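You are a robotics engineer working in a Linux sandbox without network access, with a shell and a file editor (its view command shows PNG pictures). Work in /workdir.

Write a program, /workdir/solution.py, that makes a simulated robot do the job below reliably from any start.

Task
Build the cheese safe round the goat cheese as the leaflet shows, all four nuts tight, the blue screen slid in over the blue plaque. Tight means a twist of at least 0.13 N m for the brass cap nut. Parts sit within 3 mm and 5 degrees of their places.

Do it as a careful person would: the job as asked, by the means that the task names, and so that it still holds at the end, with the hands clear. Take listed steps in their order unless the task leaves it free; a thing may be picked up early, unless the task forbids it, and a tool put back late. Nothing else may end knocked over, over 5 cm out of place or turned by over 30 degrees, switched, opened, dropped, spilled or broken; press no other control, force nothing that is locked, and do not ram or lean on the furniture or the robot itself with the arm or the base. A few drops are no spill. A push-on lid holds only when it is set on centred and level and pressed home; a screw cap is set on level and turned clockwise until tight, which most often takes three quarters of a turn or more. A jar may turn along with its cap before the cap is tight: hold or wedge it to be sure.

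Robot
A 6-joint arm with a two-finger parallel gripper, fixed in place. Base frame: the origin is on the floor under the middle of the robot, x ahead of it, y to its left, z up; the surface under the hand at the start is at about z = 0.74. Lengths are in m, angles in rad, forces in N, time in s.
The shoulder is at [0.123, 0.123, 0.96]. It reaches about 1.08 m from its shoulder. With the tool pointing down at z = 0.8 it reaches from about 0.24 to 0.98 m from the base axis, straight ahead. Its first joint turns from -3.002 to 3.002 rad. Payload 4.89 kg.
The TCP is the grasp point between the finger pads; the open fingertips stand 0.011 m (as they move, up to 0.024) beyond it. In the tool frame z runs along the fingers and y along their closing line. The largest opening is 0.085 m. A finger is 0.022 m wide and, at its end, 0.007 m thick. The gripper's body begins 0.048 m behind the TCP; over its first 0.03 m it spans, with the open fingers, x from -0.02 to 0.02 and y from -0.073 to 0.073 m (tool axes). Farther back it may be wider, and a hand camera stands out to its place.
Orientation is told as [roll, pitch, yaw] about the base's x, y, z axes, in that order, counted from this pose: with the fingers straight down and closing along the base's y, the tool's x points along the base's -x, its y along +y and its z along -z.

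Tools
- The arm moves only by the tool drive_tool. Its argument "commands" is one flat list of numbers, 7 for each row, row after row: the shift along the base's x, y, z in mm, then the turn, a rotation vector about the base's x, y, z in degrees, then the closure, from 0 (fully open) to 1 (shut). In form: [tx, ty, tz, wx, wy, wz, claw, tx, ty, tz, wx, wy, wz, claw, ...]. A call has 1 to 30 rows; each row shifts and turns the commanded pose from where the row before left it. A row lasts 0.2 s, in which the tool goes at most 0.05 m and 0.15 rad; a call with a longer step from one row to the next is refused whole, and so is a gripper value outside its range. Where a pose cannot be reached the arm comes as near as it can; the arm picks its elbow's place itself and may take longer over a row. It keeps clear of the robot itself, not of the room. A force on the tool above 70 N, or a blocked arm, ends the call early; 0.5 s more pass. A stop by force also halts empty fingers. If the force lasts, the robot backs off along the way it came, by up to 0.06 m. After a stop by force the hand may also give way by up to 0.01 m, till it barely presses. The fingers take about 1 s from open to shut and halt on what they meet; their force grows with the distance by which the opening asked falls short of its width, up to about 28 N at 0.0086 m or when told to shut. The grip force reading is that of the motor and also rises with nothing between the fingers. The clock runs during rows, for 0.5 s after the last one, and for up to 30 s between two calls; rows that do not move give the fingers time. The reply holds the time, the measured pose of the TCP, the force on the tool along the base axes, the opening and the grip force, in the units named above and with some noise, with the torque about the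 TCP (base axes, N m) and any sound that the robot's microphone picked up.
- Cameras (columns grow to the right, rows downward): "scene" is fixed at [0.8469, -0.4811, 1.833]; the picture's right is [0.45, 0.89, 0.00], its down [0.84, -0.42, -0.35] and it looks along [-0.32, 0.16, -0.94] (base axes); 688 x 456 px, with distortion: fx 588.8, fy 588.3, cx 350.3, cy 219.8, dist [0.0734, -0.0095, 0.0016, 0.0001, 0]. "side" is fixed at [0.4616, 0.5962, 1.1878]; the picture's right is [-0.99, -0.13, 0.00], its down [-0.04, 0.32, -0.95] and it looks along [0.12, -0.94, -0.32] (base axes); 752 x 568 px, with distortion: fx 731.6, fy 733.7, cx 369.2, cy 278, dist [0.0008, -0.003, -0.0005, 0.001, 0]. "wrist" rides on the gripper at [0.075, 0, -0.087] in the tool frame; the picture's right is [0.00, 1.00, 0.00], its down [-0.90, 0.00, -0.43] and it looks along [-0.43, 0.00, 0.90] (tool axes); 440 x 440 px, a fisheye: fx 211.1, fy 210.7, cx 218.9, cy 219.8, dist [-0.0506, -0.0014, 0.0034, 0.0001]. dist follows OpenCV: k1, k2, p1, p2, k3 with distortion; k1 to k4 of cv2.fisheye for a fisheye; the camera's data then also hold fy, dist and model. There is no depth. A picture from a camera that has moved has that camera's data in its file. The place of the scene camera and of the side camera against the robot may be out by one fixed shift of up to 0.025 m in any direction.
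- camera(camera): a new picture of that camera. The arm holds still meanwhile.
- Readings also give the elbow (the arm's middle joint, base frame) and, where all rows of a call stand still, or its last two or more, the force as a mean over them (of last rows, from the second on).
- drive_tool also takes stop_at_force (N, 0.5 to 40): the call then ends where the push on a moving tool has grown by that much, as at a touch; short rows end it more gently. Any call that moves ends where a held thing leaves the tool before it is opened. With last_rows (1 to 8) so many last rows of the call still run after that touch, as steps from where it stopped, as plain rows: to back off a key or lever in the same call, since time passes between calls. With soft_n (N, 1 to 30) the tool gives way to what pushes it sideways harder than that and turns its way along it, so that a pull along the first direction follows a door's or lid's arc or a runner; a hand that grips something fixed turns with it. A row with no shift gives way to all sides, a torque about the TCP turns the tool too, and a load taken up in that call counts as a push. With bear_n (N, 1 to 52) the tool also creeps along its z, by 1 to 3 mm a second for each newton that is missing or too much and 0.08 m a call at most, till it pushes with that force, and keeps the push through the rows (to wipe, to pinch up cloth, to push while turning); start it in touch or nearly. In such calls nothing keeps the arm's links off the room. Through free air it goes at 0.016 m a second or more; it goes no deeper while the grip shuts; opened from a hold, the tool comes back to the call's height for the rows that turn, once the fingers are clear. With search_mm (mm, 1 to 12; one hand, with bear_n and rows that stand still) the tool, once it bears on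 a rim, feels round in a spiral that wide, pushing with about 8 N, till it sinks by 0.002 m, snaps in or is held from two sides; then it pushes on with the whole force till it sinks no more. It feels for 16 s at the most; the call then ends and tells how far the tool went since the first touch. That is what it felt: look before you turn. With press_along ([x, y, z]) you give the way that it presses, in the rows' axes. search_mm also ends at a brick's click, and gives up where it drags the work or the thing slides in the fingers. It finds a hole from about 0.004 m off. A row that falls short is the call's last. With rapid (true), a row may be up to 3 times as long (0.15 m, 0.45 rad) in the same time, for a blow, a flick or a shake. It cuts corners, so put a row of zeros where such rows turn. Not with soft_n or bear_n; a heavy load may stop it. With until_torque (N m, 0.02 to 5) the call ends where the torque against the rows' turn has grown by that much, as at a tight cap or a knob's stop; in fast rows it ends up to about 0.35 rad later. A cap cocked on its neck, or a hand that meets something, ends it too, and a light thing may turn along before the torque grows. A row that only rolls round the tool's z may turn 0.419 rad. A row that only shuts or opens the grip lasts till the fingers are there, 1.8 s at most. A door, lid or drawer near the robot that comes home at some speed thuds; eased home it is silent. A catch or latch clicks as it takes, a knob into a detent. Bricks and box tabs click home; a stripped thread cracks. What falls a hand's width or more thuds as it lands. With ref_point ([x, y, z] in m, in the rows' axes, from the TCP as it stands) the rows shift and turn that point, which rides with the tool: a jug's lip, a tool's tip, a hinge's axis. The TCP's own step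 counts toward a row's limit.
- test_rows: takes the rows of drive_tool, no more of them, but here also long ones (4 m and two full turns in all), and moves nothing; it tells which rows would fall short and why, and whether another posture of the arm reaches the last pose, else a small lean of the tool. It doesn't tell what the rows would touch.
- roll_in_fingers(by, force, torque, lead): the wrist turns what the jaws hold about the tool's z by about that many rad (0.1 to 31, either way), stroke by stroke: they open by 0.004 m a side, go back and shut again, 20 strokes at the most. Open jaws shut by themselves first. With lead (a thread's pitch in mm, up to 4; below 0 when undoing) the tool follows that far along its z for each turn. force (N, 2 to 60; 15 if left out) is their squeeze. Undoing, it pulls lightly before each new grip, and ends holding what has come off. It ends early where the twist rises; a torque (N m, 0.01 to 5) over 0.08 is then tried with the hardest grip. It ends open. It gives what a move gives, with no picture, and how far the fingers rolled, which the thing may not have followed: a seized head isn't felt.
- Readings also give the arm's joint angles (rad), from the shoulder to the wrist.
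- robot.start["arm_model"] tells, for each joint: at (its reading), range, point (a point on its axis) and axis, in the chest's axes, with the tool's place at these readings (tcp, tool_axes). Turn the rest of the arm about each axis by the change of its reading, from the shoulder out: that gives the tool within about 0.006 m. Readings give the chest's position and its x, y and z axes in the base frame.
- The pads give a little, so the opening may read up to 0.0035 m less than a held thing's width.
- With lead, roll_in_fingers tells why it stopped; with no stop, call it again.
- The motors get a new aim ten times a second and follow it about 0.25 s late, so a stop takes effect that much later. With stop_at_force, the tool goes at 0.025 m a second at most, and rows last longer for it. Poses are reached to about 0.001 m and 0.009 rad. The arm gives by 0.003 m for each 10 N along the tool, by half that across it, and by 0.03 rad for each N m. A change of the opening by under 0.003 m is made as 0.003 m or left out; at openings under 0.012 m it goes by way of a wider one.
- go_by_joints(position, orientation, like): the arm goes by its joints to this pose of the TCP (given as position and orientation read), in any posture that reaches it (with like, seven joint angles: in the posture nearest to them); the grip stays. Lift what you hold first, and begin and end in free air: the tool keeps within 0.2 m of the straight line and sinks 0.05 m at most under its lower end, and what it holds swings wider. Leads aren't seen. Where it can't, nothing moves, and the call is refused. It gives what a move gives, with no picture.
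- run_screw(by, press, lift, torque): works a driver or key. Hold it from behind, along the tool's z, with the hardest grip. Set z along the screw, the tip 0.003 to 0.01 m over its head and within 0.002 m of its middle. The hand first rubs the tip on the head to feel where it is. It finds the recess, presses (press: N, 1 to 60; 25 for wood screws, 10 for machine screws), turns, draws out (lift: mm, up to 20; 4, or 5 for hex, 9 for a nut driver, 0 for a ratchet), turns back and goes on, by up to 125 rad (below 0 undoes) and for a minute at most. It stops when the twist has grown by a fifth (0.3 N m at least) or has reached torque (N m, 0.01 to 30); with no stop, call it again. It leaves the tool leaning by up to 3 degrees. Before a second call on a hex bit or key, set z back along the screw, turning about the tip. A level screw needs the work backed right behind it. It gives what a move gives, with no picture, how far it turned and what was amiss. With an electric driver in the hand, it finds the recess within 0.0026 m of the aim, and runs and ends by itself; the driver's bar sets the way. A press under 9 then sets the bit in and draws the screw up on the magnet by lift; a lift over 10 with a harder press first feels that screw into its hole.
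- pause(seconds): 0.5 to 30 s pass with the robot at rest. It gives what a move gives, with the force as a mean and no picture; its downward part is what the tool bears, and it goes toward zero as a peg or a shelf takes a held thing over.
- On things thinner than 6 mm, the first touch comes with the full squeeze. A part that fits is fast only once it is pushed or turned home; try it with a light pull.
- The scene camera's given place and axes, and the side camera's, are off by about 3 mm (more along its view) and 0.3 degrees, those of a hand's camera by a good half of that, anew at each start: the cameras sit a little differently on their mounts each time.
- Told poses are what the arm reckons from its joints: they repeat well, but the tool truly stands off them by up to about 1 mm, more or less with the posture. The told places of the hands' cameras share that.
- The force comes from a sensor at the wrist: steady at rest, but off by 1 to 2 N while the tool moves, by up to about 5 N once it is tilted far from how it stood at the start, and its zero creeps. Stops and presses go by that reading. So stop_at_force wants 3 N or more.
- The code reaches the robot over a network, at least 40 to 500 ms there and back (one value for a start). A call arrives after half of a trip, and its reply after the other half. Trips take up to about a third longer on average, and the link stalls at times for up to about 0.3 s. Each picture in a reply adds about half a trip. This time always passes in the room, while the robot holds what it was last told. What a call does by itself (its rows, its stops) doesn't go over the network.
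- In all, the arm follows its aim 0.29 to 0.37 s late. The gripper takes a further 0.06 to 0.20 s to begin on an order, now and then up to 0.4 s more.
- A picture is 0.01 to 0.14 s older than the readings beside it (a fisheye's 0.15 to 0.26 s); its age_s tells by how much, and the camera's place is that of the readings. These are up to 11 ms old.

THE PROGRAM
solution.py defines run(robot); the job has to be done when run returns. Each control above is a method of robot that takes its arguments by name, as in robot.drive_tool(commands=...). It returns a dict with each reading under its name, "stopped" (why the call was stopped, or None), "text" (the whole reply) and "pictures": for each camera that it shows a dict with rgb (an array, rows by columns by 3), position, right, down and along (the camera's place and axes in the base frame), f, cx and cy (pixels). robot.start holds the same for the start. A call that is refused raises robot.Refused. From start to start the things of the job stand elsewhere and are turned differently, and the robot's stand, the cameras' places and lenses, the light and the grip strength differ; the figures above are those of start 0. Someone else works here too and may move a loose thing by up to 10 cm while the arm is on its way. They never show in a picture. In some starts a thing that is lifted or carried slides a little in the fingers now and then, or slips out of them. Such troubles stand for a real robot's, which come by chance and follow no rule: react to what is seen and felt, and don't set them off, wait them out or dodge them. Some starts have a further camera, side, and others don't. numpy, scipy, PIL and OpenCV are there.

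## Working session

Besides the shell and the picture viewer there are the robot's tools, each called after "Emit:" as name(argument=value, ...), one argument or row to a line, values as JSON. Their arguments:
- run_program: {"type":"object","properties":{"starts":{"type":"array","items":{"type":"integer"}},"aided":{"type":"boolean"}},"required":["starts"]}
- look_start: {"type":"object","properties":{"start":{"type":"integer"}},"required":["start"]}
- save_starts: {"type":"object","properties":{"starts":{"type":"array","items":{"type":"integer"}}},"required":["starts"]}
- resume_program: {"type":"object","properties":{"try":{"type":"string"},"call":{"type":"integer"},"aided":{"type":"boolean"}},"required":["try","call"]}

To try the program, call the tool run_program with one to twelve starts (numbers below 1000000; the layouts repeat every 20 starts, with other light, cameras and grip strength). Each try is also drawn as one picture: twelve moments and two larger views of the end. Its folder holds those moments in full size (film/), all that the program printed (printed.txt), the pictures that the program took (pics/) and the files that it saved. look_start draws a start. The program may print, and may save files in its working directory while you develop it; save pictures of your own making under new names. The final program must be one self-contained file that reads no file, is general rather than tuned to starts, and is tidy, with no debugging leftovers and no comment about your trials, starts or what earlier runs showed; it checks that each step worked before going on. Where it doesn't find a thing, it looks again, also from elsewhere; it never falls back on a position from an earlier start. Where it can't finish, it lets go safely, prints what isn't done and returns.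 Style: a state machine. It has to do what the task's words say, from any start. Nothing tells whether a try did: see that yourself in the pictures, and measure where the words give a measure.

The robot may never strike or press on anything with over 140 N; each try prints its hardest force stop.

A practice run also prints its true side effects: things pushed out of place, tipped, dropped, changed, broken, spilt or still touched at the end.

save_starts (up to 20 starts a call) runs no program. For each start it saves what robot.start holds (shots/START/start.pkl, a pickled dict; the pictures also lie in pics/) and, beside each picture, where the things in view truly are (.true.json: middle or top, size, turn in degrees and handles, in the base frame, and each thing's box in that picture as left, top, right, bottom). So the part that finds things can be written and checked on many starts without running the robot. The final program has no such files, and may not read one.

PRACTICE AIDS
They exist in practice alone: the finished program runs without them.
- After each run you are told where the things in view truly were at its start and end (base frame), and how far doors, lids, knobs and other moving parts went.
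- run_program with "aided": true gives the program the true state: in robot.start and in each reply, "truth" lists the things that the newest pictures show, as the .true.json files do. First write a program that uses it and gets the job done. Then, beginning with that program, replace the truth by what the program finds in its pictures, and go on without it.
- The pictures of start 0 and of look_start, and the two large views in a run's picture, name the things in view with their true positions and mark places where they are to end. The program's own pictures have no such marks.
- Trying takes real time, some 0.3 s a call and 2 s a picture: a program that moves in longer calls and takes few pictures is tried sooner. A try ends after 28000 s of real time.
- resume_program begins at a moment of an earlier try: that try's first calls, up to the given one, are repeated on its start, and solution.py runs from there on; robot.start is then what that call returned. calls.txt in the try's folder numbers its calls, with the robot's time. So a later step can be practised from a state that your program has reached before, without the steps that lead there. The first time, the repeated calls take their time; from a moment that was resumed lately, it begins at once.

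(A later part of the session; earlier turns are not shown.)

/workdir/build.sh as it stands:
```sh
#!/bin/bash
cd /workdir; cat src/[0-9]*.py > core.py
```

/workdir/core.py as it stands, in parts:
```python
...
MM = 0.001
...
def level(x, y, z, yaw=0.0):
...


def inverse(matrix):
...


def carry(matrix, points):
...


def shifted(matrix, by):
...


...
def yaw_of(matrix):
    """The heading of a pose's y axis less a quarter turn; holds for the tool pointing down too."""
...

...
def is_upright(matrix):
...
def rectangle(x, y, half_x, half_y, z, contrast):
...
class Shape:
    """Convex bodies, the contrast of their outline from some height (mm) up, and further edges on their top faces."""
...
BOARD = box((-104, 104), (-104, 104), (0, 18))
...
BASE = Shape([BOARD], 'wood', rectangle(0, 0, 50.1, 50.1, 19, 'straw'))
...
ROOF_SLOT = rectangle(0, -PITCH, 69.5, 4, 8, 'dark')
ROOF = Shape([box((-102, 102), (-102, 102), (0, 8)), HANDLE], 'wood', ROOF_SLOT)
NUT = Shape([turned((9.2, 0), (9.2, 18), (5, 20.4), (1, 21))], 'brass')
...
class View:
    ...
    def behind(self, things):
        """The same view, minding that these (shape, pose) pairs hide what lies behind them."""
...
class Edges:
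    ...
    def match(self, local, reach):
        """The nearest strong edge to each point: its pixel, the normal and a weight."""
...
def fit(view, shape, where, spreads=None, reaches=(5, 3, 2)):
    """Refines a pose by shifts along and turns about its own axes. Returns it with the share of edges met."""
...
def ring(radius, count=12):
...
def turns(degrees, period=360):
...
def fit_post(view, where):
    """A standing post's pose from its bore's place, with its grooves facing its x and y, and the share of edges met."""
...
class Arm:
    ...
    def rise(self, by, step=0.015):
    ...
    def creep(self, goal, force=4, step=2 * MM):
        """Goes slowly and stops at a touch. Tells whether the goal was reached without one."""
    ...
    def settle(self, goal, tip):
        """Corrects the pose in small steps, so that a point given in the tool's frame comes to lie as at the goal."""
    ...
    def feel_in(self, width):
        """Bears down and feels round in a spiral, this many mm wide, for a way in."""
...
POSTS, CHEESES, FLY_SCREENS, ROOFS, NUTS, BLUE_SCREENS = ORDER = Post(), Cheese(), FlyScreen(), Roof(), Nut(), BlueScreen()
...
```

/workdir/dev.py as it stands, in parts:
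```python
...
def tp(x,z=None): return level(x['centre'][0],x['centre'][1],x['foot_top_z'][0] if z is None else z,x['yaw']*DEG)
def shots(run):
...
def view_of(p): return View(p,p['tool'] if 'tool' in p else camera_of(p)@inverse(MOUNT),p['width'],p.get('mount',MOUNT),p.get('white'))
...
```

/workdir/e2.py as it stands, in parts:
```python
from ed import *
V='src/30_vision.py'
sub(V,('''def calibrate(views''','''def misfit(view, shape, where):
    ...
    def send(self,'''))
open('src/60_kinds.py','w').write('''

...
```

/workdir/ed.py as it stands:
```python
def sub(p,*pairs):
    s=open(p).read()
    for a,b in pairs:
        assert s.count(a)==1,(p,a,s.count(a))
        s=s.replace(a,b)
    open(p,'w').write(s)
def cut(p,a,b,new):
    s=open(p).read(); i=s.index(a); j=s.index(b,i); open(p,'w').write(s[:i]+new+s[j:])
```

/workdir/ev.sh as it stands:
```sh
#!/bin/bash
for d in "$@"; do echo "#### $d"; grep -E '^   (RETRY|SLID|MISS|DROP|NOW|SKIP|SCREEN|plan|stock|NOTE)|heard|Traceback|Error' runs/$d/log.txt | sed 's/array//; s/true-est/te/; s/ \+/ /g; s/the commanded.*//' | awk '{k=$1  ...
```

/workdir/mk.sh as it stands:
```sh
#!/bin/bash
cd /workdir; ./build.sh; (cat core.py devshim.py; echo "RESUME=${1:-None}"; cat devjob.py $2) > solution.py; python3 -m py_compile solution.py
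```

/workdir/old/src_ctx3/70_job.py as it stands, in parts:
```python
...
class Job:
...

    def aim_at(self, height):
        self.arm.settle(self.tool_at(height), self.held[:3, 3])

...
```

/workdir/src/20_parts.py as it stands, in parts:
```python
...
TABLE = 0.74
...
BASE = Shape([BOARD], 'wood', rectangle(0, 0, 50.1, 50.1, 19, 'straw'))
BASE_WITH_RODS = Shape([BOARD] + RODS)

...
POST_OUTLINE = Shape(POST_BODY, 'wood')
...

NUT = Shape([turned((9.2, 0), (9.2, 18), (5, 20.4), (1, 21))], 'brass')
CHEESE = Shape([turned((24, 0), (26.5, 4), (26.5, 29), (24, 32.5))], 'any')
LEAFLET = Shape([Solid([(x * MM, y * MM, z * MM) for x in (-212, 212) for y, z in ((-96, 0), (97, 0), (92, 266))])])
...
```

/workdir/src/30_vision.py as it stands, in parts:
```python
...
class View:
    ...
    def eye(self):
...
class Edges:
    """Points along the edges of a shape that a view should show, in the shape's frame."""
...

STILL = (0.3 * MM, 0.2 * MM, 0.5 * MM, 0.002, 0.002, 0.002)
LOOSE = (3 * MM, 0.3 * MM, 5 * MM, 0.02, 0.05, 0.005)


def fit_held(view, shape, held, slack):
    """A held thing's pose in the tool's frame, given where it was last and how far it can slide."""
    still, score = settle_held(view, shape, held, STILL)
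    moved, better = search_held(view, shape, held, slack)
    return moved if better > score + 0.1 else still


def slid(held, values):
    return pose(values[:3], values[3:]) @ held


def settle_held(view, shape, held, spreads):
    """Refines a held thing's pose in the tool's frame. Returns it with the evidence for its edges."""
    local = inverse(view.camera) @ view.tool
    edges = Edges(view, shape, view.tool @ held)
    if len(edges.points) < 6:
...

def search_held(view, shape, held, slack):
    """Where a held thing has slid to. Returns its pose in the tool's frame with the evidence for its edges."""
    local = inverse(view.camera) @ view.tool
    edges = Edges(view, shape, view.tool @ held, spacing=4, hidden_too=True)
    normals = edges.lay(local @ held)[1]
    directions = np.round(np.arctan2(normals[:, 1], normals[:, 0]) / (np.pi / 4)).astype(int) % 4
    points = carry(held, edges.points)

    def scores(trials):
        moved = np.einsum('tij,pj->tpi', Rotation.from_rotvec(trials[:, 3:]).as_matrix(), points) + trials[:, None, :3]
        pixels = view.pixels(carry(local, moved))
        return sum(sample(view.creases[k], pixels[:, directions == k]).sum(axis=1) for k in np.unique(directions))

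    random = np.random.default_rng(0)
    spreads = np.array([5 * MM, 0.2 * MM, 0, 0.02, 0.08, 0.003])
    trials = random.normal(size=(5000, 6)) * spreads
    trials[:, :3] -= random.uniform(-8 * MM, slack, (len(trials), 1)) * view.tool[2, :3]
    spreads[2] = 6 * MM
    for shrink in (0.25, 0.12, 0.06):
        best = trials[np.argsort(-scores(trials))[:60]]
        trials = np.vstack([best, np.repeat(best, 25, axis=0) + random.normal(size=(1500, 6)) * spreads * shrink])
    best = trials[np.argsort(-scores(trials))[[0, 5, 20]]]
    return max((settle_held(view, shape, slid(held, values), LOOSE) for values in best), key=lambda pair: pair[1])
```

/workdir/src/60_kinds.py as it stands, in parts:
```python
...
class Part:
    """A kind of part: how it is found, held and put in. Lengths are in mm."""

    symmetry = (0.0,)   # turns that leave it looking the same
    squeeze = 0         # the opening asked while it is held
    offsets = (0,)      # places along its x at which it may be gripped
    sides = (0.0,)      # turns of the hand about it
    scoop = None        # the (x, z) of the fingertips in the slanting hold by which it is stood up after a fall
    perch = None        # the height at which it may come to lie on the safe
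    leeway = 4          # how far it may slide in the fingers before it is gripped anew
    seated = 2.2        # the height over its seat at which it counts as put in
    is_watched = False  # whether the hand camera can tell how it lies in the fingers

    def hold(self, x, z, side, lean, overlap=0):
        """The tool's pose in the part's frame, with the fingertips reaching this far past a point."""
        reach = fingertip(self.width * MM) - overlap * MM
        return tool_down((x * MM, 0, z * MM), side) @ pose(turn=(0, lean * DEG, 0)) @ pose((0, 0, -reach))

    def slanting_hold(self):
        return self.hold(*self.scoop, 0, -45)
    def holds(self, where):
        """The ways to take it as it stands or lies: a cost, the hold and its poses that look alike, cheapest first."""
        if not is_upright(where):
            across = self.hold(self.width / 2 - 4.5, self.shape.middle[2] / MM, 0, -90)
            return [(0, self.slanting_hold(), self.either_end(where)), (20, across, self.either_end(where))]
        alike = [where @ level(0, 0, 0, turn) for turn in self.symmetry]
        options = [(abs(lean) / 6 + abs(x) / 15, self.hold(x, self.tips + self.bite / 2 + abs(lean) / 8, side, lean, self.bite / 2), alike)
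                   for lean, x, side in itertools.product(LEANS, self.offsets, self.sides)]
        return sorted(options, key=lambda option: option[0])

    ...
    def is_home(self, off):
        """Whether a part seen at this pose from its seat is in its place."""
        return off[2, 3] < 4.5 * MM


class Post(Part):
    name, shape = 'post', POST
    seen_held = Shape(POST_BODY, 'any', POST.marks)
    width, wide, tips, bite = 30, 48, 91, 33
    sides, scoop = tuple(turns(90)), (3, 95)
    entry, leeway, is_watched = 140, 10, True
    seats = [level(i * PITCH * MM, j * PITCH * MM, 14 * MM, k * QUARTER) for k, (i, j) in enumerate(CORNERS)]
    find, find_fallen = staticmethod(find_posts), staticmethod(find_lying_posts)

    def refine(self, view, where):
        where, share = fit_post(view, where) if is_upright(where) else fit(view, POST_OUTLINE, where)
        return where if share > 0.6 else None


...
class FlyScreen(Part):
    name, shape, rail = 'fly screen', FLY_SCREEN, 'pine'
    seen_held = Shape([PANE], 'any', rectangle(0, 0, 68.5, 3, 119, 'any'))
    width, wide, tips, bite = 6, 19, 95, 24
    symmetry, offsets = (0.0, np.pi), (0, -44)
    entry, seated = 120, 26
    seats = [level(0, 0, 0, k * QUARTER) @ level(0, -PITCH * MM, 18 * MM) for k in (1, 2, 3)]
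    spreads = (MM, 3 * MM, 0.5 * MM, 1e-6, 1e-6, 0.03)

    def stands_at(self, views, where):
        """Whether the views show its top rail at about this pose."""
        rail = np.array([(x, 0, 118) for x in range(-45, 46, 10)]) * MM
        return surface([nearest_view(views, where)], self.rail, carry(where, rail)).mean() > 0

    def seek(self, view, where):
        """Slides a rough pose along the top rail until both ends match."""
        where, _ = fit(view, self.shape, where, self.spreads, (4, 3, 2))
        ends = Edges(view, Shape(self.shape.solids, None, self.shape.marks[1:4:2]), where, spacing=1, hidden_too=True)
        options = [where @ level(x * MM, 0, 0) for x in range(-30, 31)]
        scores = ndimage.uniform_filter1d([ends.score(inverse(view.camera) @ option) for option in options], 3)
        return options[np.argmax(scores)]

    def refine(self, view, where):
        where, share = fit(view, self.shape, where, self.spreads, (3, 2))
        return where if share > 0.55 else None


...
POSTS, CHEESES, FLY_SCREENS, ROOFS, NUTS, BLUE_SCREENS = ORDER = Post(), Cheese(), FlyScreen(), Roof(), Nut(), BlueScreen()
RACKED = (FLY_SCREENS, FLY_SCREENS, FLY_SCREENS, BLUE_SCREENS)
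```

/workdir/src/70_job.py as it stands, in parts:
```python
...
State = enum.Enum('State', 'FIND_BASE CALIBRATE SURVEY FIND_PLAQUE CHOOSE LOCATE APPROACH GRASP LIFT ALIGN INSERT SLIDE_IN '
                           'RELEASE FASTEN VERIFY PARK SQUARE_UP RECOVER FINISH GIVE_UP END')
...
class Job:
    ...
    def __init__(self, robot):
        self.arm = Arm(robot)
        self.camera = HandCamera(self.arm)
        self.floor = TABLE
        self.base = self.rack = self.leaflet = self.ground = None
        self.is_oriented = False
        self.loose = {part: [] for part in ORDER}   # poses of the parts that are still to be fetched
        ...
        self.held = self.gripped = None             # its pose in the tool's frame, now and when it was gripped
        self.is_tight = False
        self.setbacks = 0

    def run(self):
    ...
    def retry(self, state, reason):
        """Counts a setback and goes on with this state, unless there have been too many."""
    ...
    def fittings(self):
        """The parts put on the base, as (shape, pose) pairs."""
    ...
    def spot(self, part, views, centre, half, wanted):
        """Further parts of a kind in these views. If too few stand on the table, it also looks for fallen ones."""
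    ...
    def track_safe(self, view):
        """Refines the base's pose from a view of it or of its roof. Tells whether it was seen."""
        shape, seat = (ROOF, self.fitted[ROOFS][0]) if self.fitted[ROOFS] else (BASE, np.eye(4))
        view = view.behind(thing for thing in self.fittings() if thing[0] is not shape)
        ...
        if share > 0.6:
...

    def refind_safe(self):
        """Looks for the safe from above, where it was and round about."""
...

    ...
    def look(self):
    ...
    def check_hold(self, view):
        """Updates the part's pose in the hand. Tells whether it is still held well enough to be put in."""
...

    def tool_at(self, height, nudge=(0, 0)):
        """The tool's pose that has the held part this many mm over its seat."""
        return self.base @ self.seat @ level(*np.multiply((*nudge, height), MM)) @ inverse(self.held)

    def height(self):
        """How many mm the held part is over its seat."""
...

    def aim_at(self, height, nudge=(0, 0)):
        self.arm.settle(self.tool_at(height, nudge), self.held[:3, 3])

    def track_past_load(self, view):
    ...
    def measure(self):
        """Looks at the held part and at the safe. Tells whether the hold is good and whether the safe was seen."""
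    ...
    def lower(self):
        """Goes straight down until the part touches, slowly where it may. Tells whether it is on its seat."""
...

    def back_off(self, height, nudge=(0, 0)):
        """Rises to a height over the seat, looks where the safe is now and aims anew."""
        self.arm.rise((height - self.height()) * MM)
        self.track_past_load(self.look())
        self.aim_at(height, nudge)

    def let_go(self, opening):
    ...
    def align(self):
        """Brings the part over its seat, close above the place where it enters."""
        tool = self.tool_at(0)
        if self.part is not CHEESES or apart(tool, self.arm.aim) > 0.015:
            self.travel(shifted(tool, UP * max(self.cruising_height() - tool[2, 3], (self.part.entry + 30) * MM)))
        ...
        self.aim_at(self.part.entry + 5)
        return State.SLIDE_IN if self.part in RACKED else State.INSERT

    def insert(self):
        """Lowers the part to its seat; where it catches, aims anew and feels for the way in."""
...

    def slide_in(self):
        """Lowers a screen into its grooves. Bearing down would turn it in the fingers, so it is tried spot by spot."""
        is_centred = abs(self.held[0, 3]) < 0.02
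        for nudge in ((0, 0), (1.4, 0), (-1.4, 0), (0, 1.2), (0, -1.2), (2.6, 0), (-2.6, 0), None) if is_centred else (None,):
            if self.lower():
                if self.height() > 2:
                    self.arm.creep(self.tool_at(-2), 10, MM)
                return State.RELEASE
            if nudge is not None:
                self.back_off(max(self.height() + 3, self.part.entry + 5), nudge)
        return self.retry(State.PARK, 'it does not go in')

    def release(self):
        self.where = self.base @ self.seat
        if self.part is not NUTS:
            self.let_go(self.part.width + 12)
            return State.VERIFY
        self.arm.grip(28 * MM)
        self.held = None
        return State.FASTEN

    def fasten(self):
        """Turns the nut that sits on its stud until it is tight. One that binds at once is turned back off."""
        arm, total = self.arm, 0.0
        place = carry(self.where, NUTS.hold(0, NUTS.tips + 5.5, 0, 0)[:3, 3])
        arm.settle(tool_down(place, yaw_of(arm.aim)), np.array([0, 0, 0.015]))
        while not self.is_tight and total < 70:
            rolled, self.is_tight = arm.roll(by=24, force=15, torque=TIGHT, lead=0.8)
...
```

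View /workdir/v/a.png

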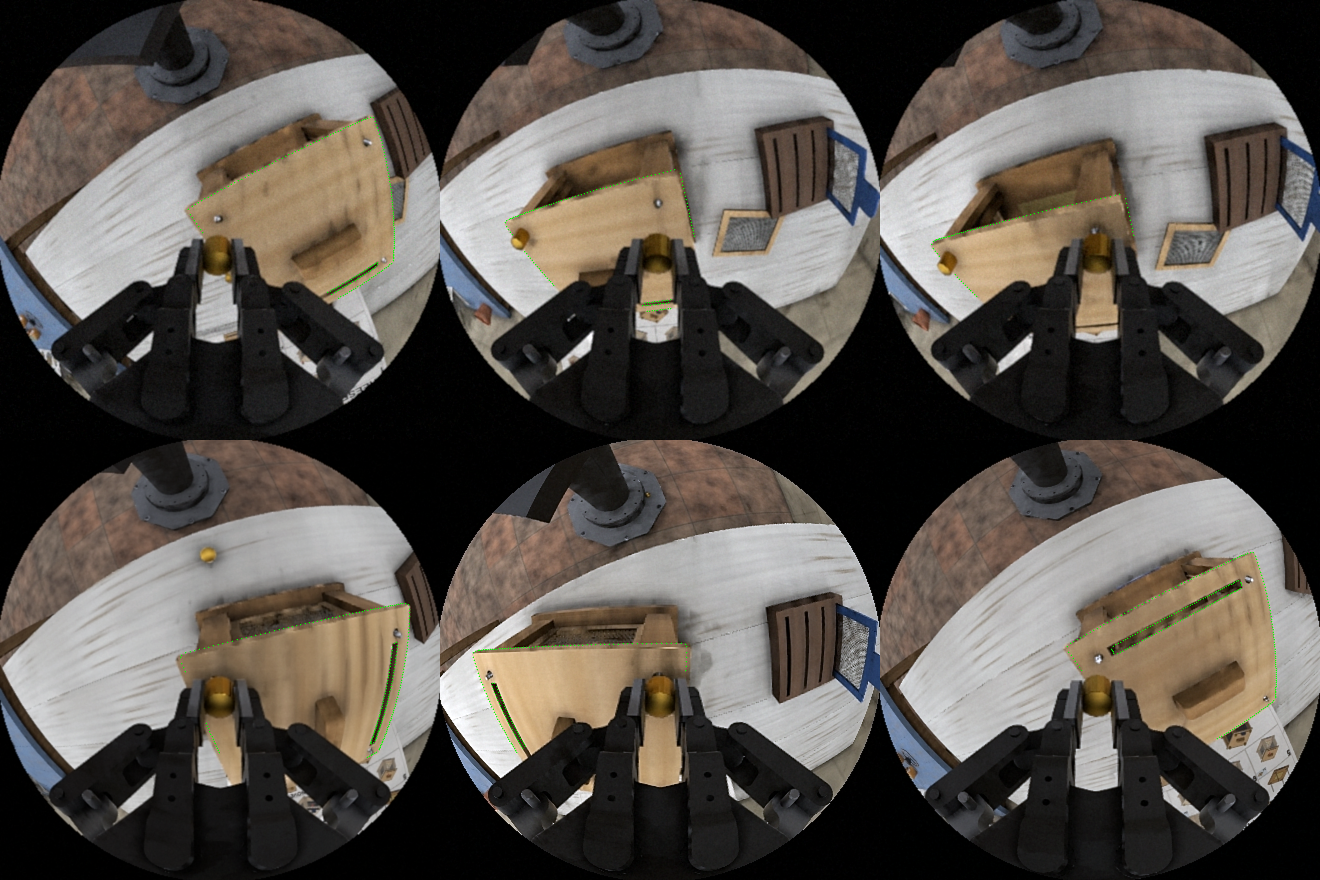

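```bash
cd /workdir && cat > t3.py <<'E'
from dev import *
import glob
B=ROOF.solids
V={'old':ROOF,'topany':Shape(B,None,rectangle(0,0,102,102,8,'any')+ROOF_SLOT),'topwood':Shape(B,None,rectangle(0,0,102,102,8,'wood')+ROOF_SLOT),
 'topwood-noslot':Shape(B,None,rectangle(0,0,102,102,8,'wood')),'anyout':Shape(B[:1],'any',ROOF_SLOT),'topany-noslot':Shape(B,None,rectangle(0,0,102,102,8,'any'))}
E={(k,t,z):[] for k in V for t in 'AV' for z in (0.1,0.5,2)}
for run in sorted(glob.glob('runs/020*')+glob.glob('runs/019*')+glob.glob('runs/021*')):
    S=shots(run[5:]); row=[]
    for n,p in S.items():
        if p['tag'] not in('ALIGN:nut','VERIFY:nut') or 'fitted' not in p: continue
        b=[x for x in p['read'].get('truth',[]) if x['name']=='slotted roof board']; v=view_of(p); roof=p['fitted'][3].get(0)
        things=[(q.shape,p['base']@s) for q,f in zip(ORDER,p['fitted']) for s in f.values() if q is not ROOFS]
        things.append((NUT,v.tool@p['gripped'] if p['held'] is not None else p['base']@p['seat']))
        vb=v.behind(things)
        for k,sh in V.items():
          for z in (0.1,0.5,2):
            w,s=fit(vb,sh,p['base']@roof,(3*MM,3*MM,z*MM,1e-6,1e-6,0.03),(4,3,2))
            t=tp(b[0]); st=p['seat'][:3,3]-(0,0,0.138)
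            e=(carry(t,st)-carry(w,st))[:2]*1000
            E[k,p['tag'][0],z].append((np.linalg.norm(e),s,(w[2,3]-b[0]['foot_top_z'][0])*1000))
for k,e in E.items():
    e=np.array(e); print(k,len(e),'rms %.2f max %.1f share min %.2f mean %.2f  z %.1f +- %.1f'%(np.sqrt((e[:,0]**2).mean()),e[:,0].max(),e[:,1].min(),e[:,1].mean(),e[:,2].mean(),e[:,2].std()))
E
python3 t3.py
```

```text
('old', 'A', 0.1) 45 rms 2.07 max 4.7 share min 0.44 mean 0.78  z 0.3 +- 0.9
('old', 'A', 0.5) 45 rms 1.78 max 3.7 share min 0.52 mean 0.81  z 0.6 +- 0.8
('old', 'A', 2) 45 rms 1.32 max 3.7 share min 0.66 mean 0.83  z 1.1 +- 0.8
('old', 'V', 0.1) 18 rms 1.00 max 2.0 share min 0.76 mean 0.92  z 0.7 +- 0.7
('old', 'V', 0.5) 18 rms 0.99 max 2.0 share min 0.84 mean 0.94  z 0.7 +- 0.6
('old', 'V', 2) 18 rms 1.00 max 2.0 share min 0.84 mean 0.94  z 0.6 +- 0.6
('topany', 'A', 0.1) 45 rms 1.71 max 4.4 share min 0.52 mean 0.85  z 0.3 +- 0.9
('topany', 'A', 0.5) 45 rms 1.43 max 3.7 share min 0.63 mean 0.89  z 0.6 +- 0.8
('topany', 'A', 2) 45 rms 1.03 max 3.2 share min 0.74 mean 0.90  z 1.1 +- 0.9
('topany', 'V', 0.1) 18 rms 0.97 max 2.0 share min 0.86 mean 0.93  z 0.7 +- 0.7
('topany', 'V', 0.5) 18 rms 1.00 max 2.0 share min 0.86 mean 0.93  z 0.7 +- 0.6
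('topany', 'V', 2) 18 rms 1.01 max 2.0 share min 0.86 mean 0.93  z 0.6 +- 0.7
('topwood', 'A', 0.1) 45 rms 1.94 max 4.7 share min 0.51 mean 0.78  z 0.3 +- 0.9
('topwood', 'A', 0.5) 45 rms 1.77 max 4.6 share min 0.51 mean 0.80  z 0.6 +- 0.9
('topwood', 'A', 2) 45 rms 1.23 max 3.5 share min 0.55 mean 0.82  z 1.1 +- 0.8
('topwood', 'V', 0.1) 18 rms 1.00 max 2.1 share min 0.76 mean 0.92  z 0.7 +- 0.7
('topwood', 'V', 0.5) 18 rms 0.99 max 2.0 share min 0.84 mean 0.94  z 0.7 +- 0.6
('topwood', 'V', 2) 18 rms 0.99 max 2.0 share min 0.84 mean 0.94  z 0.6 +- 0.6
('topwood-noslot', 'A', 0.1) 45 rms 1.76 max 4.9 share min 0.52 mean 0.82  z 0.3 +- 0.9
('topwood-noslot', 'A', 0.5) 45 rms 1.69 max 4.7 share min 0.51 mean 0.85  z 0.5 +- 0.8
('topwood-noslot', 'A', 2) 45 rms 1.24 max 3.5 share min 0.55 mean 0.88  z 1.0 +- 0.8
('topwood-noslot', 'V', 0.1) 18 rms 1.00 max 2.1 share min 0.65 mean 0.97  z 0.7 +- 0.7
('topwood-noslot', 'V', 0.5) 18 rms 0.99 max 2.1 share min 0.95 mean 0.99  z 0.6 +- 0.6
('topwood-noslot', 'V', 2) 18 rms 0.99 max 2.1 share min 0.96 mean 0.99  z 0.6 +- 0.7
('anyout', 'A', 0.1) 45 rms 1.69 max 4.4 share min 0.53 mean 0.85  z 0.3 +- 0.9
('anyout', 'A', 0.5) 45 rms 1.50 max 3.9 share min 0.66 mean 0.88  z 0.6 +- 0.8
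('anyout', 'A', 2) 45 rms 1.26 max 4.3 share min 0.76 mean 0.90  z 1.0 +- 0.9
('anyout', 'V', 0.1) 18 rms 0.97 max 2.0 share min 0.86 mean 0.93  z 0.7 +- 0.7
('anyout', 'V', 0.5) 18 rms 1.00 max 2.0 share min 0.86 mean 0.93  z 0.7 +- 0.6
('anyout', 'V', 2) 18 rms 1.01 max 2.0 share min 0.86 mean 0.93  z 0.6 +- 0.7
('topany-noslot', 'A', 0.1) 45 rms 1.67 max 3.8 share min 0.56 mean 0.90  z 0.3 +- 0.9
('topany-noslot', 'A', 0.5) 45 rms 1.59 max 3.7 share min 0.69 mean 0.93  z 0.5 +- 0.8
('topany-noslot', 'A', 2) 45 rms 1.16 max 2.9 share min 0.77 mean 0.96  z 1.0 +- 0.9
('topany-noslot', 'V', 0.1) 18 rms 0.96 max 2.1 share min 0.85 mean 0.97  z 0.7 +- 0.7
('topany-noslot', 'V', 0.5) 18 rms 0.99 max 2.1 share min 0.96 mean 0.98  z 0.6 +- 0.6
('topany-noslot', 'V', 2) 18 rms 0.99 max 2.1 share min 0.96 mean 0.98  z 0.6 +- 0.7
```

```bash
cd /workdir && cat > t1.py <<'E'
from dev import *
import glob
V={'from17':Shape([BOARD],'wood',BASE.marks,17),'topwood':Shape([BOARD],None,rectangle(0,0,104,104,18,'wood')+BASE.marks),'topany':Shape([BOARD],None,rectangle(0,0,104,104,18,'any')+BASE.marks)}
E={}
for run in sorted(glob.glob('runs/020*')+glob.glob('runs/022*')):
    S=shots(run[5:]); row=[]
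    for n,p in S.items():
        if p['tag'] not in('ALIGN:post','VERIFY:post','ALIGN:fly screen','VERIFY:fly screen','ALIGN:cheese') or 'fitted' not in p or p['seat'] is None: continue
        b=[x for x in p['read'].get('truth',[]) if x['name']=='cheese safe base']; v=view_of(p)
        if not b: continue
        part=[q for q in ORDER if q.name==p['part']][0]
        things=[(q.shape,p['base']@s) for q,f in zip(ORDER,p['fitted']) for s in f.values() if q is not ROOFS]
        things.append((part.shape,v.tool@p['held'] if p['held'] is not None else p['base']@p['seat']))
        vb=v.behind(things)
        b0=level(*p['base'][:2,3],p['floor'],yaw_of(p['base']))
        for k,sh in V.items():
          for z in (0.1,2):
            w,s=fit(vb,sh,b0,(3*MM,3*MM,z*MM,1e-6,1e-6,0.03),(4,3,2))
            e=(np.array(b[0]['centre'][:2])-w[:2,3])*1000
            E.setdefault((p['tag'][:10],k,z),[]).append((np.linalg.norm(e),s,(w[2,3]-p['floor'])*1000))
for k,e in sorted(E.items()):
    e=np.array(e); print(k,len(e),'rms %.2f max %.1f share min %.2f mean %.2f  z %.1f +- %.1f'%(np.sqrt((e[:,0]**2).mean()),e[:,0].max(),e[:,1].min(),e[:,1].mean(),e[:,2].mean(),e[:,2].std()))
E
time python3 t1.py
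```

```text
('ALIGN:chee', 'from17', 0.1) 37 rms 0.55 max 1.3 share min 0.82 mean 0.95  z 0.0 +- 0.0
('ALIGN:chee', 'from17', 2) 37 rms 0.56 max 1.3 share min 0.85 mean 0.95  z 0.1 +- 0.3
('ALIGN:chee', 'topany', 0.1) 37 rms 0.58 max 1.3 share min 0.75 mean 0.92  z 0.0 +- 0.0
('ALIGN:chee', 'topany', 2) 37 rms 0.59 max 1.3 share min 0.81 mean 0.93  z 0.3 +- 0.3
('ALIGN:chee', 'topwood', 0.1) 37 rms 0.55 max 1.3 share min 0.83 mean 0.95  z 0.0 +- 0.0
('ALIGN:chee', 'topwood', 2) 37 rms 0.56 max 1.3 share min 0.84 mean 0.95  z 0.1 +- 0.3
('ALIGN:fly ', 'from17', 0.1) 62 rms 0.76 max 1.7 share min 0.74 mean 0.96  z -0.0 +- 0.0
('ALIGN:fly ', 'from17', 2) 62 rms 0.74 max 1.6 share min 0.75 mean 0.96  z -0.5 +- 0.4
('ALIGN:fly ', 'topany', 0.1) 62 rms 0.89 max 2.2 share min 0.82 mean 0.95  z 0.0 +- 0.0
('ALIGN:fly ', 'topany', 2) 62 rms 0.94 max 2.4 share min 0.82 mean 0.95  z 0.2 +- 0.6
('ALIGN:fly ', 'topwood', 0.1) 62 rms 0.73 max 1.7 share min 0.84 mean 0.97  z -0.0 +- 0.0
('ALIGN:fly ', 'topwood', 2) 62 rms 0.73 max 1.6 share min 0.84 mean 0.97  z -0.6 +- 0.5
('ALIGN:post', 'from17', 0.1) 144 rms 0.76 max 1.8 share min 0.91 mean 0.99  z -0.0 +- 0.0
('ALIGN:post', 'from17', 2) 144 rms 0.74 max 1.8 share min 0.91 mean 0.99  z -0.2 +- 0.3
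('ALIGN:post', 'topany', 0.1) 144 rms 1.00 max 4.2 share min 0.73 mean 0.94  z 0.0 +- 0.0
('ALIGN:post', 'topany', 2) 144 rms 1.07 max 4.2 share min 0.71 mean 0.94  z 0.2 +- 0.5
('ALIGN:post', 'topwood', 0.1) 144 rms 0.91 max 2.4 share min 0.83 mean 0.98  z -0.0 +- 0.0
('ALIGN:post', 'topwood', 2) 144 rms 0.93 max 2.5 share min 0.80 mean 0.98  z -0.1 +- 0.5
('VERIFY:fly', 'from17', 0.1) 20 rms 0.74 max 1.6 share min 0.83 mean 0.94  z -0.0 +- 0.0
('VERIFY:fly', 'from17', 2) 20 rms 0.74 max 1.5 share min 0.84 mean 0.94  z -0.6 +- 0.4
('VERIFY:fly', 'topany', 0.1) 20 rms 0.82 max 1.9 share min 0.80 mean 0.91  z 0.0 +- 0.0
('VERIFY:fly', 'topany', 2) 20 rms 0.84 max 2.0 share min 0.80 mean 0.92  z 0.5 +- 0.7
('VERIFY:fly', 'topwood', 0.1) 20 rms 0.75 max 1.6 share min 0.83 mean 0.94  z -0.0 +- 0.0
('VERIFY:fly', 'topwood', 2) 20 rms 0.74 max 1.5 share min 0.84 mean 0.94  z -0.6 +- 0.5
('VERIFY:pos', 'from17', 0.1) 71 rms 0.71 max 2.9 share min 0.93 mean 0.99  z -0.0 +- 0.0
('VERIFY:pos', 'from17', 2) 71 rms 0.71 max 2.9 share min 0.93 mean 0.99  z -0.2 +- 0.2
('VERIFY:pos', 'topany', 0.1) 71 rms 0.78 max 2.9 share min 0.88 mean 0.96  z 0.0 +- 0.0
('VERIFY:pos', 'topany', 2) 71 rms 0.83 max 3.0 share min 0.89 mean 0.95  z 0.4 +- 0.4
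('VERIFY:pos', 'topwood', 0.1) 71 rms 0.71 max 2.9 share min 0.93 mean 0.99  z -0.0 +- 0.0
('VERIFY:pos', 'topwood', 2) 71 rms 0.71 max 2.9 share min 0.93 mean 0.99  z -0.2 +- 0.2
real	0m42.127s
user	0m41.515s
sys	0m0.473s
```

```bash
cd /workdir && grep -h "^   seen" runs/02[02]*/log.txt | python3 -c "
import sys,re,numpy as np,collections
D=collections.defaultdict(list)
for l in sys.stdin:
    m=re.match(r'\s+seen ([a-z ]+) #.*\((\S+) (\S+) (\S+) \|.*true \[\s*(\S+)\s+(\S+)\s+(\S+)\s*\]',l)
    if m: D[m[1]].append([float(x) for x in m.groups()[1:]])
for k,v in D.items():
    v=np.array(v); print(k,len(v),'est z',np.percentile(v[:,2],[0,5,50,95,100]).round(1),'true z',np.percentile(v[:,5],[0,5,50,95,100]).round(1),'diff',np.percentile(v[:,2]-v[:,5],[0,5,50,95,100]).round(1))
"; grep -h "^   lower" runs/02[02]*/log.txt | awk '{k=$2; v=$NF; b=int(v/2+100)*2-200; c[k" "b]++} END{for(k in c) print k, c[k]}' | sort -k1,1 -k2,2n | tr '\n' ';'
```

```text
post 71 est z [-1.4 -0.8  0.2  1.5  6. ] true z [-0.6 -0.5  0.8  2.4  4.7] diff [-2.9 -2.1 -0.5  1.4  1.6]
cheese 19 est z [0. 0. 0. 0. 0.] true z [-0.9 -0.8  0.2  1.2  2.1] diff [-2.1 -1.2 -0.2  0.8  0.9]
fly screen 20 est z [-1.4 -0.4  1.6  2.6  3. ] true z [0.2 0.5 1.1 2.2 2.4] diff [-3.6 -1.7  0.2  1.8  2.3]
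roof 8 est z [1.7 1.7 1.9 2.2 2.3] true z [0.7 0.7 1.2 2.6 3. ] diff [-1.3 -0.9  0.8  1.4  1.6]
nut 15 est z [-1.4 -1.1  0.3  1.2  1.4] true z [0.2 0.2 1.1 1.8 1.8] diff [-2.2 -2.  -1.2  0.9  1. ]
blue screen 2 est z [-1.2 -1.2 -1.  -0.9 -0.9] true z [-1.4 -1.4 -1.2 -1.  -1. ] diff [-0.2 -0.1  0.2  0.5  0.5]
blue -2 2;cheese -2 14;cheese 0 4;fly -2 1;fly 0 19;fly 118 8;nut 2 5;nut 4 10;nut 6 6;post -4 3;post -2 25;post 0 57;post 2 23;post 4 29;post 12 1;post 20 2;post 22 1;post 26 2;post 56 1;post 124 1;post 126 43;post 128 2;post 130 2;post 134 2;post 136 2;post 138 3;post 140 3;roof 0 1;roof 2 11;roof 4 6;roof 6 2;
```

```bash
cd /workdir && cat > e1.py <<'E'
from ed import *
sub('src/20_parts.py',
("BASE_WITH_RODS =","BASE_TOP = Shape([BOARD], 'wood', BASE.marks, outline_from=17)\nBASE_WITH_RODS ="),
("\nNUT = Shape","ROOF_TOP = Shape(ROOF.solids, None, rectangle(0, 0, 102, 102, 8, 'any') + ROOF_SLOT)\n\nNUT = Shape"))
cut('src/30_vision.py','STILL = (','def slid(','''STILL = (0.3 * MM, 0.2 * MM, 0.5 * MM, 0.002, 0.002, 0.002)
SINKING = (0.2 * MM, 0.2 * MM, 2 * MM, 0.002, 0.002, 0.002)
LOOSE = (3 * MM, 0.3 * MM, 5 * MM, 0.02, 0.05, 0.005)


def fit_held(view, shape, held, slack):
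    """A held thing's pose in the tool's frame, given where it was last and how far it can slide.

    A straight slide is believed readily, any other change only where the picture speaks clearly for it.
    """
    still, score = settle_held(view, shape, held, STILL)
    sunk, sunk_score = scan_held(view, shape, held, slack)
    moved, moved_score = search_held(view, shape, held, slack)
    if moved_score > max(score, sunk_score) + 0.1:
        return moved
    return sunk if sunk_score > max(0.7, score - 0.03) else still


''')
sub('src/30_vision.py',("def search_held(",'''def scan_held(view, shape, held, slack):
    """How far a held thing has slid straight up or down. Returns its pose in the tool's frame with the evidence for its edges."""
    local = inverse(view.camera) @ view.tool
    edges = Edges(view, shape, view.tool @ held, hidden_too=True)
    options = [shifted(held, -view.tool[2, :3] * slide) for slide in np.arange(-16 * MM, slack, MM)]
    return settle_held(view, shape, max(options, key=lambda option: edges.score(local @ option)), SINKING)


def search_held('''),
('"""Where a held thing has slid to. Returns','"""Where a held thing has slid and turned to. Returns'))
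sub('src/60_kinds.py',
("    is_watched = False ","    proud = 4.5         # the same, as it shows in a picture from above\n    is_watched = False "),
("return off[2, 3] < 4.5 * MM","return off[2, 3] < self.proud * MM"),
("entry, leeway, is_watched = 140, 10, True","entry, proud, leeway, is_watched = 140, 3.2, 10, True"),
("""        where, share = fit_post(view, where) if is_upright(where) else fit(view, POST_OUTLINE, where)
""","""        if not is_upright(where):
            where, share = fit(view, POST_OUTLINE, where)
        elif where[2, 3] > TABLE + 0.008:
            where, share = fit(view, self.seen_held, where, (MM, MM, 2 * MM, 1e-6, 1e-6, 0.03), (3, 2))
        else:
            where, share = fit_post(view, where)
"""))
p='src/70_job.py'
cut(p,"        shape, seat = (ROOF, self.fitted","    def refind_safe",'''        shape, seat = (ROOF_TOP, self.fitted[ROOFS][0]) if self.fitted[ROOFS] else (BASE_TOP, np.eye(4))
        view = view.behind(thing for thing in self.fittings() if thing[0] is not ROOF)
        where, share = fit(view, shape, self.base @ seat, (3 * MM, 3 * MM, 2 * MM, 1e-6, 1e-6, 0.03), (4, 3, 2))
        if share > 0.6:
            self.base = level(*(where @ inverse(seat))[:2, 3], self.floor, yaw_of(where @ inverse(seat)))
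        return share > 0.6

''')
sub(p,
("        self.is_tight = False\n        self.setbacks = 0\n","        self.nudge = (0, 0)                         # how many mm beside its seat it is aimed\n        self.is_tight = False\n        self.setbacks = 0\n"),
("def tool_at(self, height, nudge=(0, 0)):","def tool_at(self, height):"),
("np.multiply((*nudge, height), MM)","np.multiply((*self.nudge, height), MM)"),
("""    def aim_at(self, height, nudge=(0, 0)):
        self.arm.settle(self.tool_at(height, nudge), self.held[:3, 3])""","""    def aim_at(self, height):
        self.arm.settle(self.tool_at(height), self.held[:3, 3])"""),
("""    def back_off(self, height, nudge=(0, 0)):
        \"\"\"Rises to a height over the seat, looks where the safe is now and aims anew.\"\"\"
        self.arm.rise((height - self.height()) * MM)
        self.track_past_load(self.look())
        self.aim_at(height, nudge)
""","""    def back_off(self, height):
        \"\"\"Rises to a height over the seat, looks at the part and the safe again and aims anew.\"\"\"
        self.arm.rise((height - self.height()) * MM)
        self.measure()
        self.aim_at(max(height, self.height()))
"""),
("        tool = self.tool_at(0)\n","        self.nudge = (0, 0)\n        tool = self.tool_at(0)\n"),
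("return State.SLIDE_IN if self.part in RACKED else State.INSERT","return State.SLIDE_IN if self.part in RACKED or self.part is POSTS else State.INSERT"))
cut(p,"    def insert(self)","    def release",'''    def slide_in(self):
        """Lowers a screen into its grooves, or a post over its rod. Bearing down would shift it in the fingers, so it is tried spot by spot."""
        part = self.part
        for nudge in (*part.nudges, None) if abs(self.held[0, 3]) < 0.02 else (None,):
            if self.lower():
                if self.height() > 2 and part in RACKED:
                    self.arm.creep(self.tool_at(-2), 10, MM)
                return State.RELEASE
            if part is POSTS and self.height() < part.entry - 6:
                return State.INSERT
            if nudge is not None:
                self.nudge = nudge
                self.back_off(max(self.height() + 3, part.entry + 5))
        return self.retry(State.PARK, 'it does not go in')

    def insert(self):
        """Lowers the part to its seat; where it catches, aims anew and feels for the way in."""
        for width in (1.5, 2, 2.5, 3):
            if self.lower():
                return State.RELEASE
            self.back_off(self.height() + 3)
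            if not self.lower():
                self.arm.feel_in(width)
                self.check_hold(self.look())
        return State.RELEASE if self.lower() else self.retry(State.PARK, 'it does not go in')

''')
sub('src/60_kinds.py',
("    sides, scoop = tuple(turns(90)), (3, 95)\n","    sides, scoop = tuple(turns(90)), (3, 95)\n    nudges = (*ring(1.9, 4), *ring(3.2, 8))\n"),
("    entry, seated = 120, 26\n","    entry, seated = 120, 26\n    nudges = ((0, 0), (1.4, 0), (-1.4, 0), (0, 1.2), (0, -1.2), (2.6, 0), (-2.6, 0))\n"),
("    leeway = 4 ","    nudges = ()         # the spots beside its seat that are tried when it does not enter\n    leeway = 4 "))
E
python3 e1.py && ./build.sh && grep -n "SLIDE_IN\|INSERT" src/70_job.py | head; grep -n "ALIGN:post\|INSERT:post" runs/022_start17/log.txt | head -12; grep -n "^== " runs/022_start12/log.txt | tail -4
```

```text
5:State = enum.Enum('State', 'FIND_BASE CALIBRATE SURVEY FIND_PLAQUE CHOOSE LOCATE APPROACH GRASP LIFT ALIGN INSERT SLIDE_IN '
451:        return State.SLIDE_IN if self.part in RACKED or self.part is POSTS else State.INSERT
462:                return State.INSERT
34:== ALIGN:post call 45 t 95
42:== INSERT:post call 52 t 108
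72:== ALIGN:post call 74 t 153
78:== INSERT:post call 79 t 163
101:== ALIGN:post call 96 t 206
108:== INSERT:post call 101 t 217
161:== ALIGN:post call 142 t 345
169:== INSERT:post call 149 t 357
205:== ALIGN:post call 175 t 428
212:== INSERT:post call 181 t 441
205:== GRASP:fly screen call 167 t 366
207:== LIFT:fly screen call 169 t 368
209:== ALIGN:fly screen call 171 t 370
215:== SLIDE_IN:fly screen call 176 t 382
```

```bash
cd /workdir && ./mk.sh None
```

```text
(no output)
```

Emit:
run_program(
  starts=[17],
  aided=true,
)

```text
start 17: the program ran to its end; ended at 2227 s after 704 calls; force stops 0; side effects: none; picture: runs/023_start17/film.png
truly, at the start (base frame, m): cheese safe base middle [0.365, -0.371, 0.817], turned -126.0 degrees; grooved post middle [0.518, -0.491, 0.802], turned 21.0 degrees; grooved post middle [0.617, -0.379, 0.802], turned -128.0 degrees; grooved post middle [0.703, -0.36, 0.802], turned 43.0 degrees; grooved post middle [0.665, -0.428, 0.802], turned 91.0 degrees; fly screen middle [0.5, -0.184, 0.805], turned -43.0 degrees; fly screen middle [0.526, -0.156, 0.805], turned -43.0 degrees; fly screen middle [0.552, -0.129, 0.805], turned -43.0 degrees; blue sliding screen middle [0.578, -0.101, 0.824], turned -43.0 degrees; slotted roof board middle [0.125, -0.525, 0.758], turned -128.0 degrees; dry goat cheese middle [0.18, -0.735, 0.756], turned 9.0 degrees; brass cap nut middle [0.45, -0.557, 0.751], turned -63.0 degrees; brass cap nut middle [0.373, -0.67, 0.751], turned -30.0 degrees; brass cap nut middle [0.278, -0.651, 0.751], turned 124.0 degrees; brass cap nut middle [0.347, -0.581, 0.751], turned -56.0 degrees; screen holder middle [0.539, -0.143, 0.756], turned -133.0 degrees
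truly, at the end (base frame, m): cheese safe base middle [0.347, -0.338, 0.817], turned -123.0 degrees; grooved post middle [0.372, -0.448, 0.816], turned 57.0 degrees; grooved post middle [0.322, -0.228, 0.816], turned -121.0 degrees; grooved post middle [0.457, -0.314, 0.816], turned 147.0 degrees; grooved post middle [0.236, -0.362, 0.816], turned -31.0 degrees; fly screen middle [0.39, -0.271, 0.818], turned -33.0 degrees; fly screen middle [0.304, -0.406, 0.818], turned -33.0 degrees; fly screen middle [0.602, -0.44, 0.743], turned -142.0 degrees; blue sliding screen middle [0.579, -0.101, 0.824], turned -43.0 degrees; slotted roof board middle [0.348, -0.337, 0.896], turned -123.0 degrees; dry goat cheese middle [0.193, -0.302, 0.756], turned -84.0 degrees; brass cap nut middle [0.371, -0.449, 0.898], turned 172.0 degrees; brass cap nut middle [0.457, -0.314, 0.898], turned -18.0 degrees; brass cap nut middle [0.323, -0.228, 0.898], turned 144.0 degrees; brass cap nut middle [0.236, -0.363, 0.898], turned -86.0 degrees; screen holder middle [0.539, -0.142, 0.756], turned -133.0 degrees
post: it has slid in the fingers
cheese: it is not on its seat
cheese: it is not where it was
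fly screen: it does not go in
fly screen: the fingers missed it
fly screen: it is not where it was
fly screen: none is seen
nut: it is not home
nut: stopped in row 11: the held thing left the tool; the commanded pose is now the measured one
nut: it is not where it was
nut: stopped in row 11: the held thing left the tool; the commanded pose is now the measured one
nut: it is not where it was
nut: stopped in row 8: the held thing left the tool; the commanded pose is now the measured one
nut: it is not where it was
nut: stopped in row 8: the held thing left the tool; the commanded pose is now the measured one
nut: it is not where it was
nut: stopped in row 7: the held thing left the tool; the commanded pose is now the measured one
nut: it is not where it was
nut: stopped in row 5: the held thing left the tool; the commanded pose is now the measured one
nut: it is not where it was
nut: stopped in row 8: the held thing left the tool; the commanded pose is now the measured one
nut: it is not where it was
nut: stopped in row 8: the held thing left the tool; the commanded pose is now the measured one
nut: it is not where it was
Not done: 1 x nut, 1 x blue screen
```

```bash
cd /workdir && W=190 ./ev.sh 023_start17
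```

```text
#### 023_start17
 stock [4, 1, 3, 1, 4, 1] True
 SLID post INSERT #65 (-0.1 0.1 -2.0 | -1 0 0) True te (([0.21, 0.34, 0.02]), 1)
 MISS post INSERT #84 (-0.1 -0.1 -0.1 | 1 -0 -0) True te (([ 0.4 , -0.32, -4.61]), 0)
 SLID post LIFT #98 (-0.1 0.0 13.9 | -1 0 0) False te (([-0.56, 0.64, -0.07]), 0)
 RETRY post LIFT -> PARK #98 it has slid in the fingers
 MISS post INSERT #187 (0.0 -0.0 0.2 | -0 -0 -0) True te (([ 0.07, 0.76, -2.84]), 0)
 RETRY cheese VERIFY -> SURVEY #220 it is not on its seat
 stock [0, 1, 3, 1, 4, 1] True
 RETRY cheese LOCATE -> SURVEY #229 it is not where it was
 stock [0, 1, 3, 1, 4, 1] True
 SCREEN OFF #268 [-1.11 0.15 2.73] 0
 SCREEN OFF #270 [-0.45 0.58 3.15] 0
 SCREEN OFF #273 [-0.34 -0.5 2.95] 0
 SCREEN OFF #316 [2.74 0.63 3.03] 4
 SCREEN OFF #320 [2.49 0.74 2.62] 4
 RETRY fly screen SLIDE_IN -> PARK #322 it does not go in
 NOTE lying te [ 16.82 -34.46 -55.62] 90 -142.0 -120
 RETRY fly screen GRASP -> LOCATE #337 the fingers missed it
 RETRY fly screen LOCATE -> SURVEY #339 it is not where it was
 stock [0, 0, 0, 1, 4, 1] True
 RETRY fly screen CHOOSE -> SURVEY #361 none is seen
 stock [0, 0, 0, 1, 4, 1] True
 RETRY fly screen CHOOSE -> SURVEY #383 none is seen
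 SKIP fly screen
 RETRY nut VERIFY -> LOCATE #511 it is not home
 MISS nut LIFT #520 (-0.0 0.0 0.0 | 0 0 0) True te (([-0.99, 0.75, 5.32]), 8)
 MISS nut ALIGN #522 (-0.0 0.0 0.0 | 0 0 0) True te (([-1.54, 0.51, 5.81]), 10)
 RETRY nut ALIGN -> RECOVER #523 stopped in row 11: the held thing left the tool; 
 DROP nut from [ 367.25 -372.08 286.98] origin [ 384.85 -478.43] base [ 366. -366.89] t 7.2
 NOW []
 RETRY nut LOCATE -> SURVEY #530 it is not where it was
 stock [0, 0, 0, 0, 1, 1] True
 MISS nut ALIGN #547 (-0.0 0.0 -0.0 | 0 0 0) True te (([ 2.92, 0.39, -0.02]), 12)
 RETRY nut ALIGN -> RECOVER #548 stopped in row 11: the held thing left the tool; 
 DROP nut from [ 399.53 -345.28 290.15] origin [ 464.17 -437.68] base [ 398.49 -342.44] t 7.0
 NOW []
 RETRY nut LOCATE -> SURVEY #555 it is not where it was
 stock [0, 0, 0, 0, 1, 1] True
 RETRY nut ALIGN -> RECOVER #573 stopped in row 8: the held thing left the tool; 
 DROP nut from [ 404.65 -318.81 290.82] origin [ 486.24 -401.46] base [ 404.95 -319.7 ] t 6.5
 NOW []
 RETRY nut LOCATE -> SURVEY #580 it is not where it was
 stock [0, 0, 0, 0, 1, 1] True
 RETRY nut ALIGN -> RECOVER #598 stopped in row 8: the held thing left the tool; 
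 DROP nut from [ 374.16 -324.92 290.59] origin [ 427.37 -429.47] base [ 375.05 -326.01] t 6.5
 NOW []
 RETRY nut LOCATE -> SURVEY #605 it is not where it was
 stock [0, 0, 0, 0, 1, 1] True
 RETRY nut ALIGN -> RECOVER #623 stopped in row 7: the held thing left the tool; 
 DROP nut from [ 350.4 -367.45 256.95] origin [ 355.71 -442.15] base [ 343.59 -328. ] t 6.3
 NOW []
 RETRY nut LOCATE -> SURVEY #630 it is not where it was
 stock [0, 0, 0, 0, 1, 1] True
 RETRY nut ALIGN -> RECOVER #646 stopped in row 5: the held thing left the tool; 
 DROP nut from [ 394.08 -436.53 195.33] origin [ 394.44 -437.08] base [ 357.84 -328.39] t 4.2
 NOW [([0.411, -0.456, 0.898], 0)]
 RETRY nut LOCATE -> SURVEY #653 it is not where it was
 stock [0, 0, 0, 0, 1, 1] True
 #671 drive 8 z 1057.9 F [1.0, 0.0, -0.3] w 0.0 17.0 heard: thud | stopped in row 8: the held thing left the tool; 
 RETRY nut ALIGN -> RECOVER #671 stopped in row 8: the held thing left the tool; 
 DROP nut from [ 369.89 -348.34 290.92] origin [ 410.83 -456.89] base [ 369.23 -349.73] t 7.6
 NOW []
 RETRY nut LOCATE -> SURVEY #678 it is not where it was
 stock [0, 0, 0, 0, 1, 1] True
 RETRY nut ALIGN -> RECOVER #696 stopped in row 8: the held thing left the tool; 
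 DROP nut from [ 383.51 -336. 289.65] origin [ 452.36 -431.14] base [ 383.75 -337.26] t 7.2
 NOW []
 RETRY nut LOCATE -> SURVEY #703 it is not where it was
```

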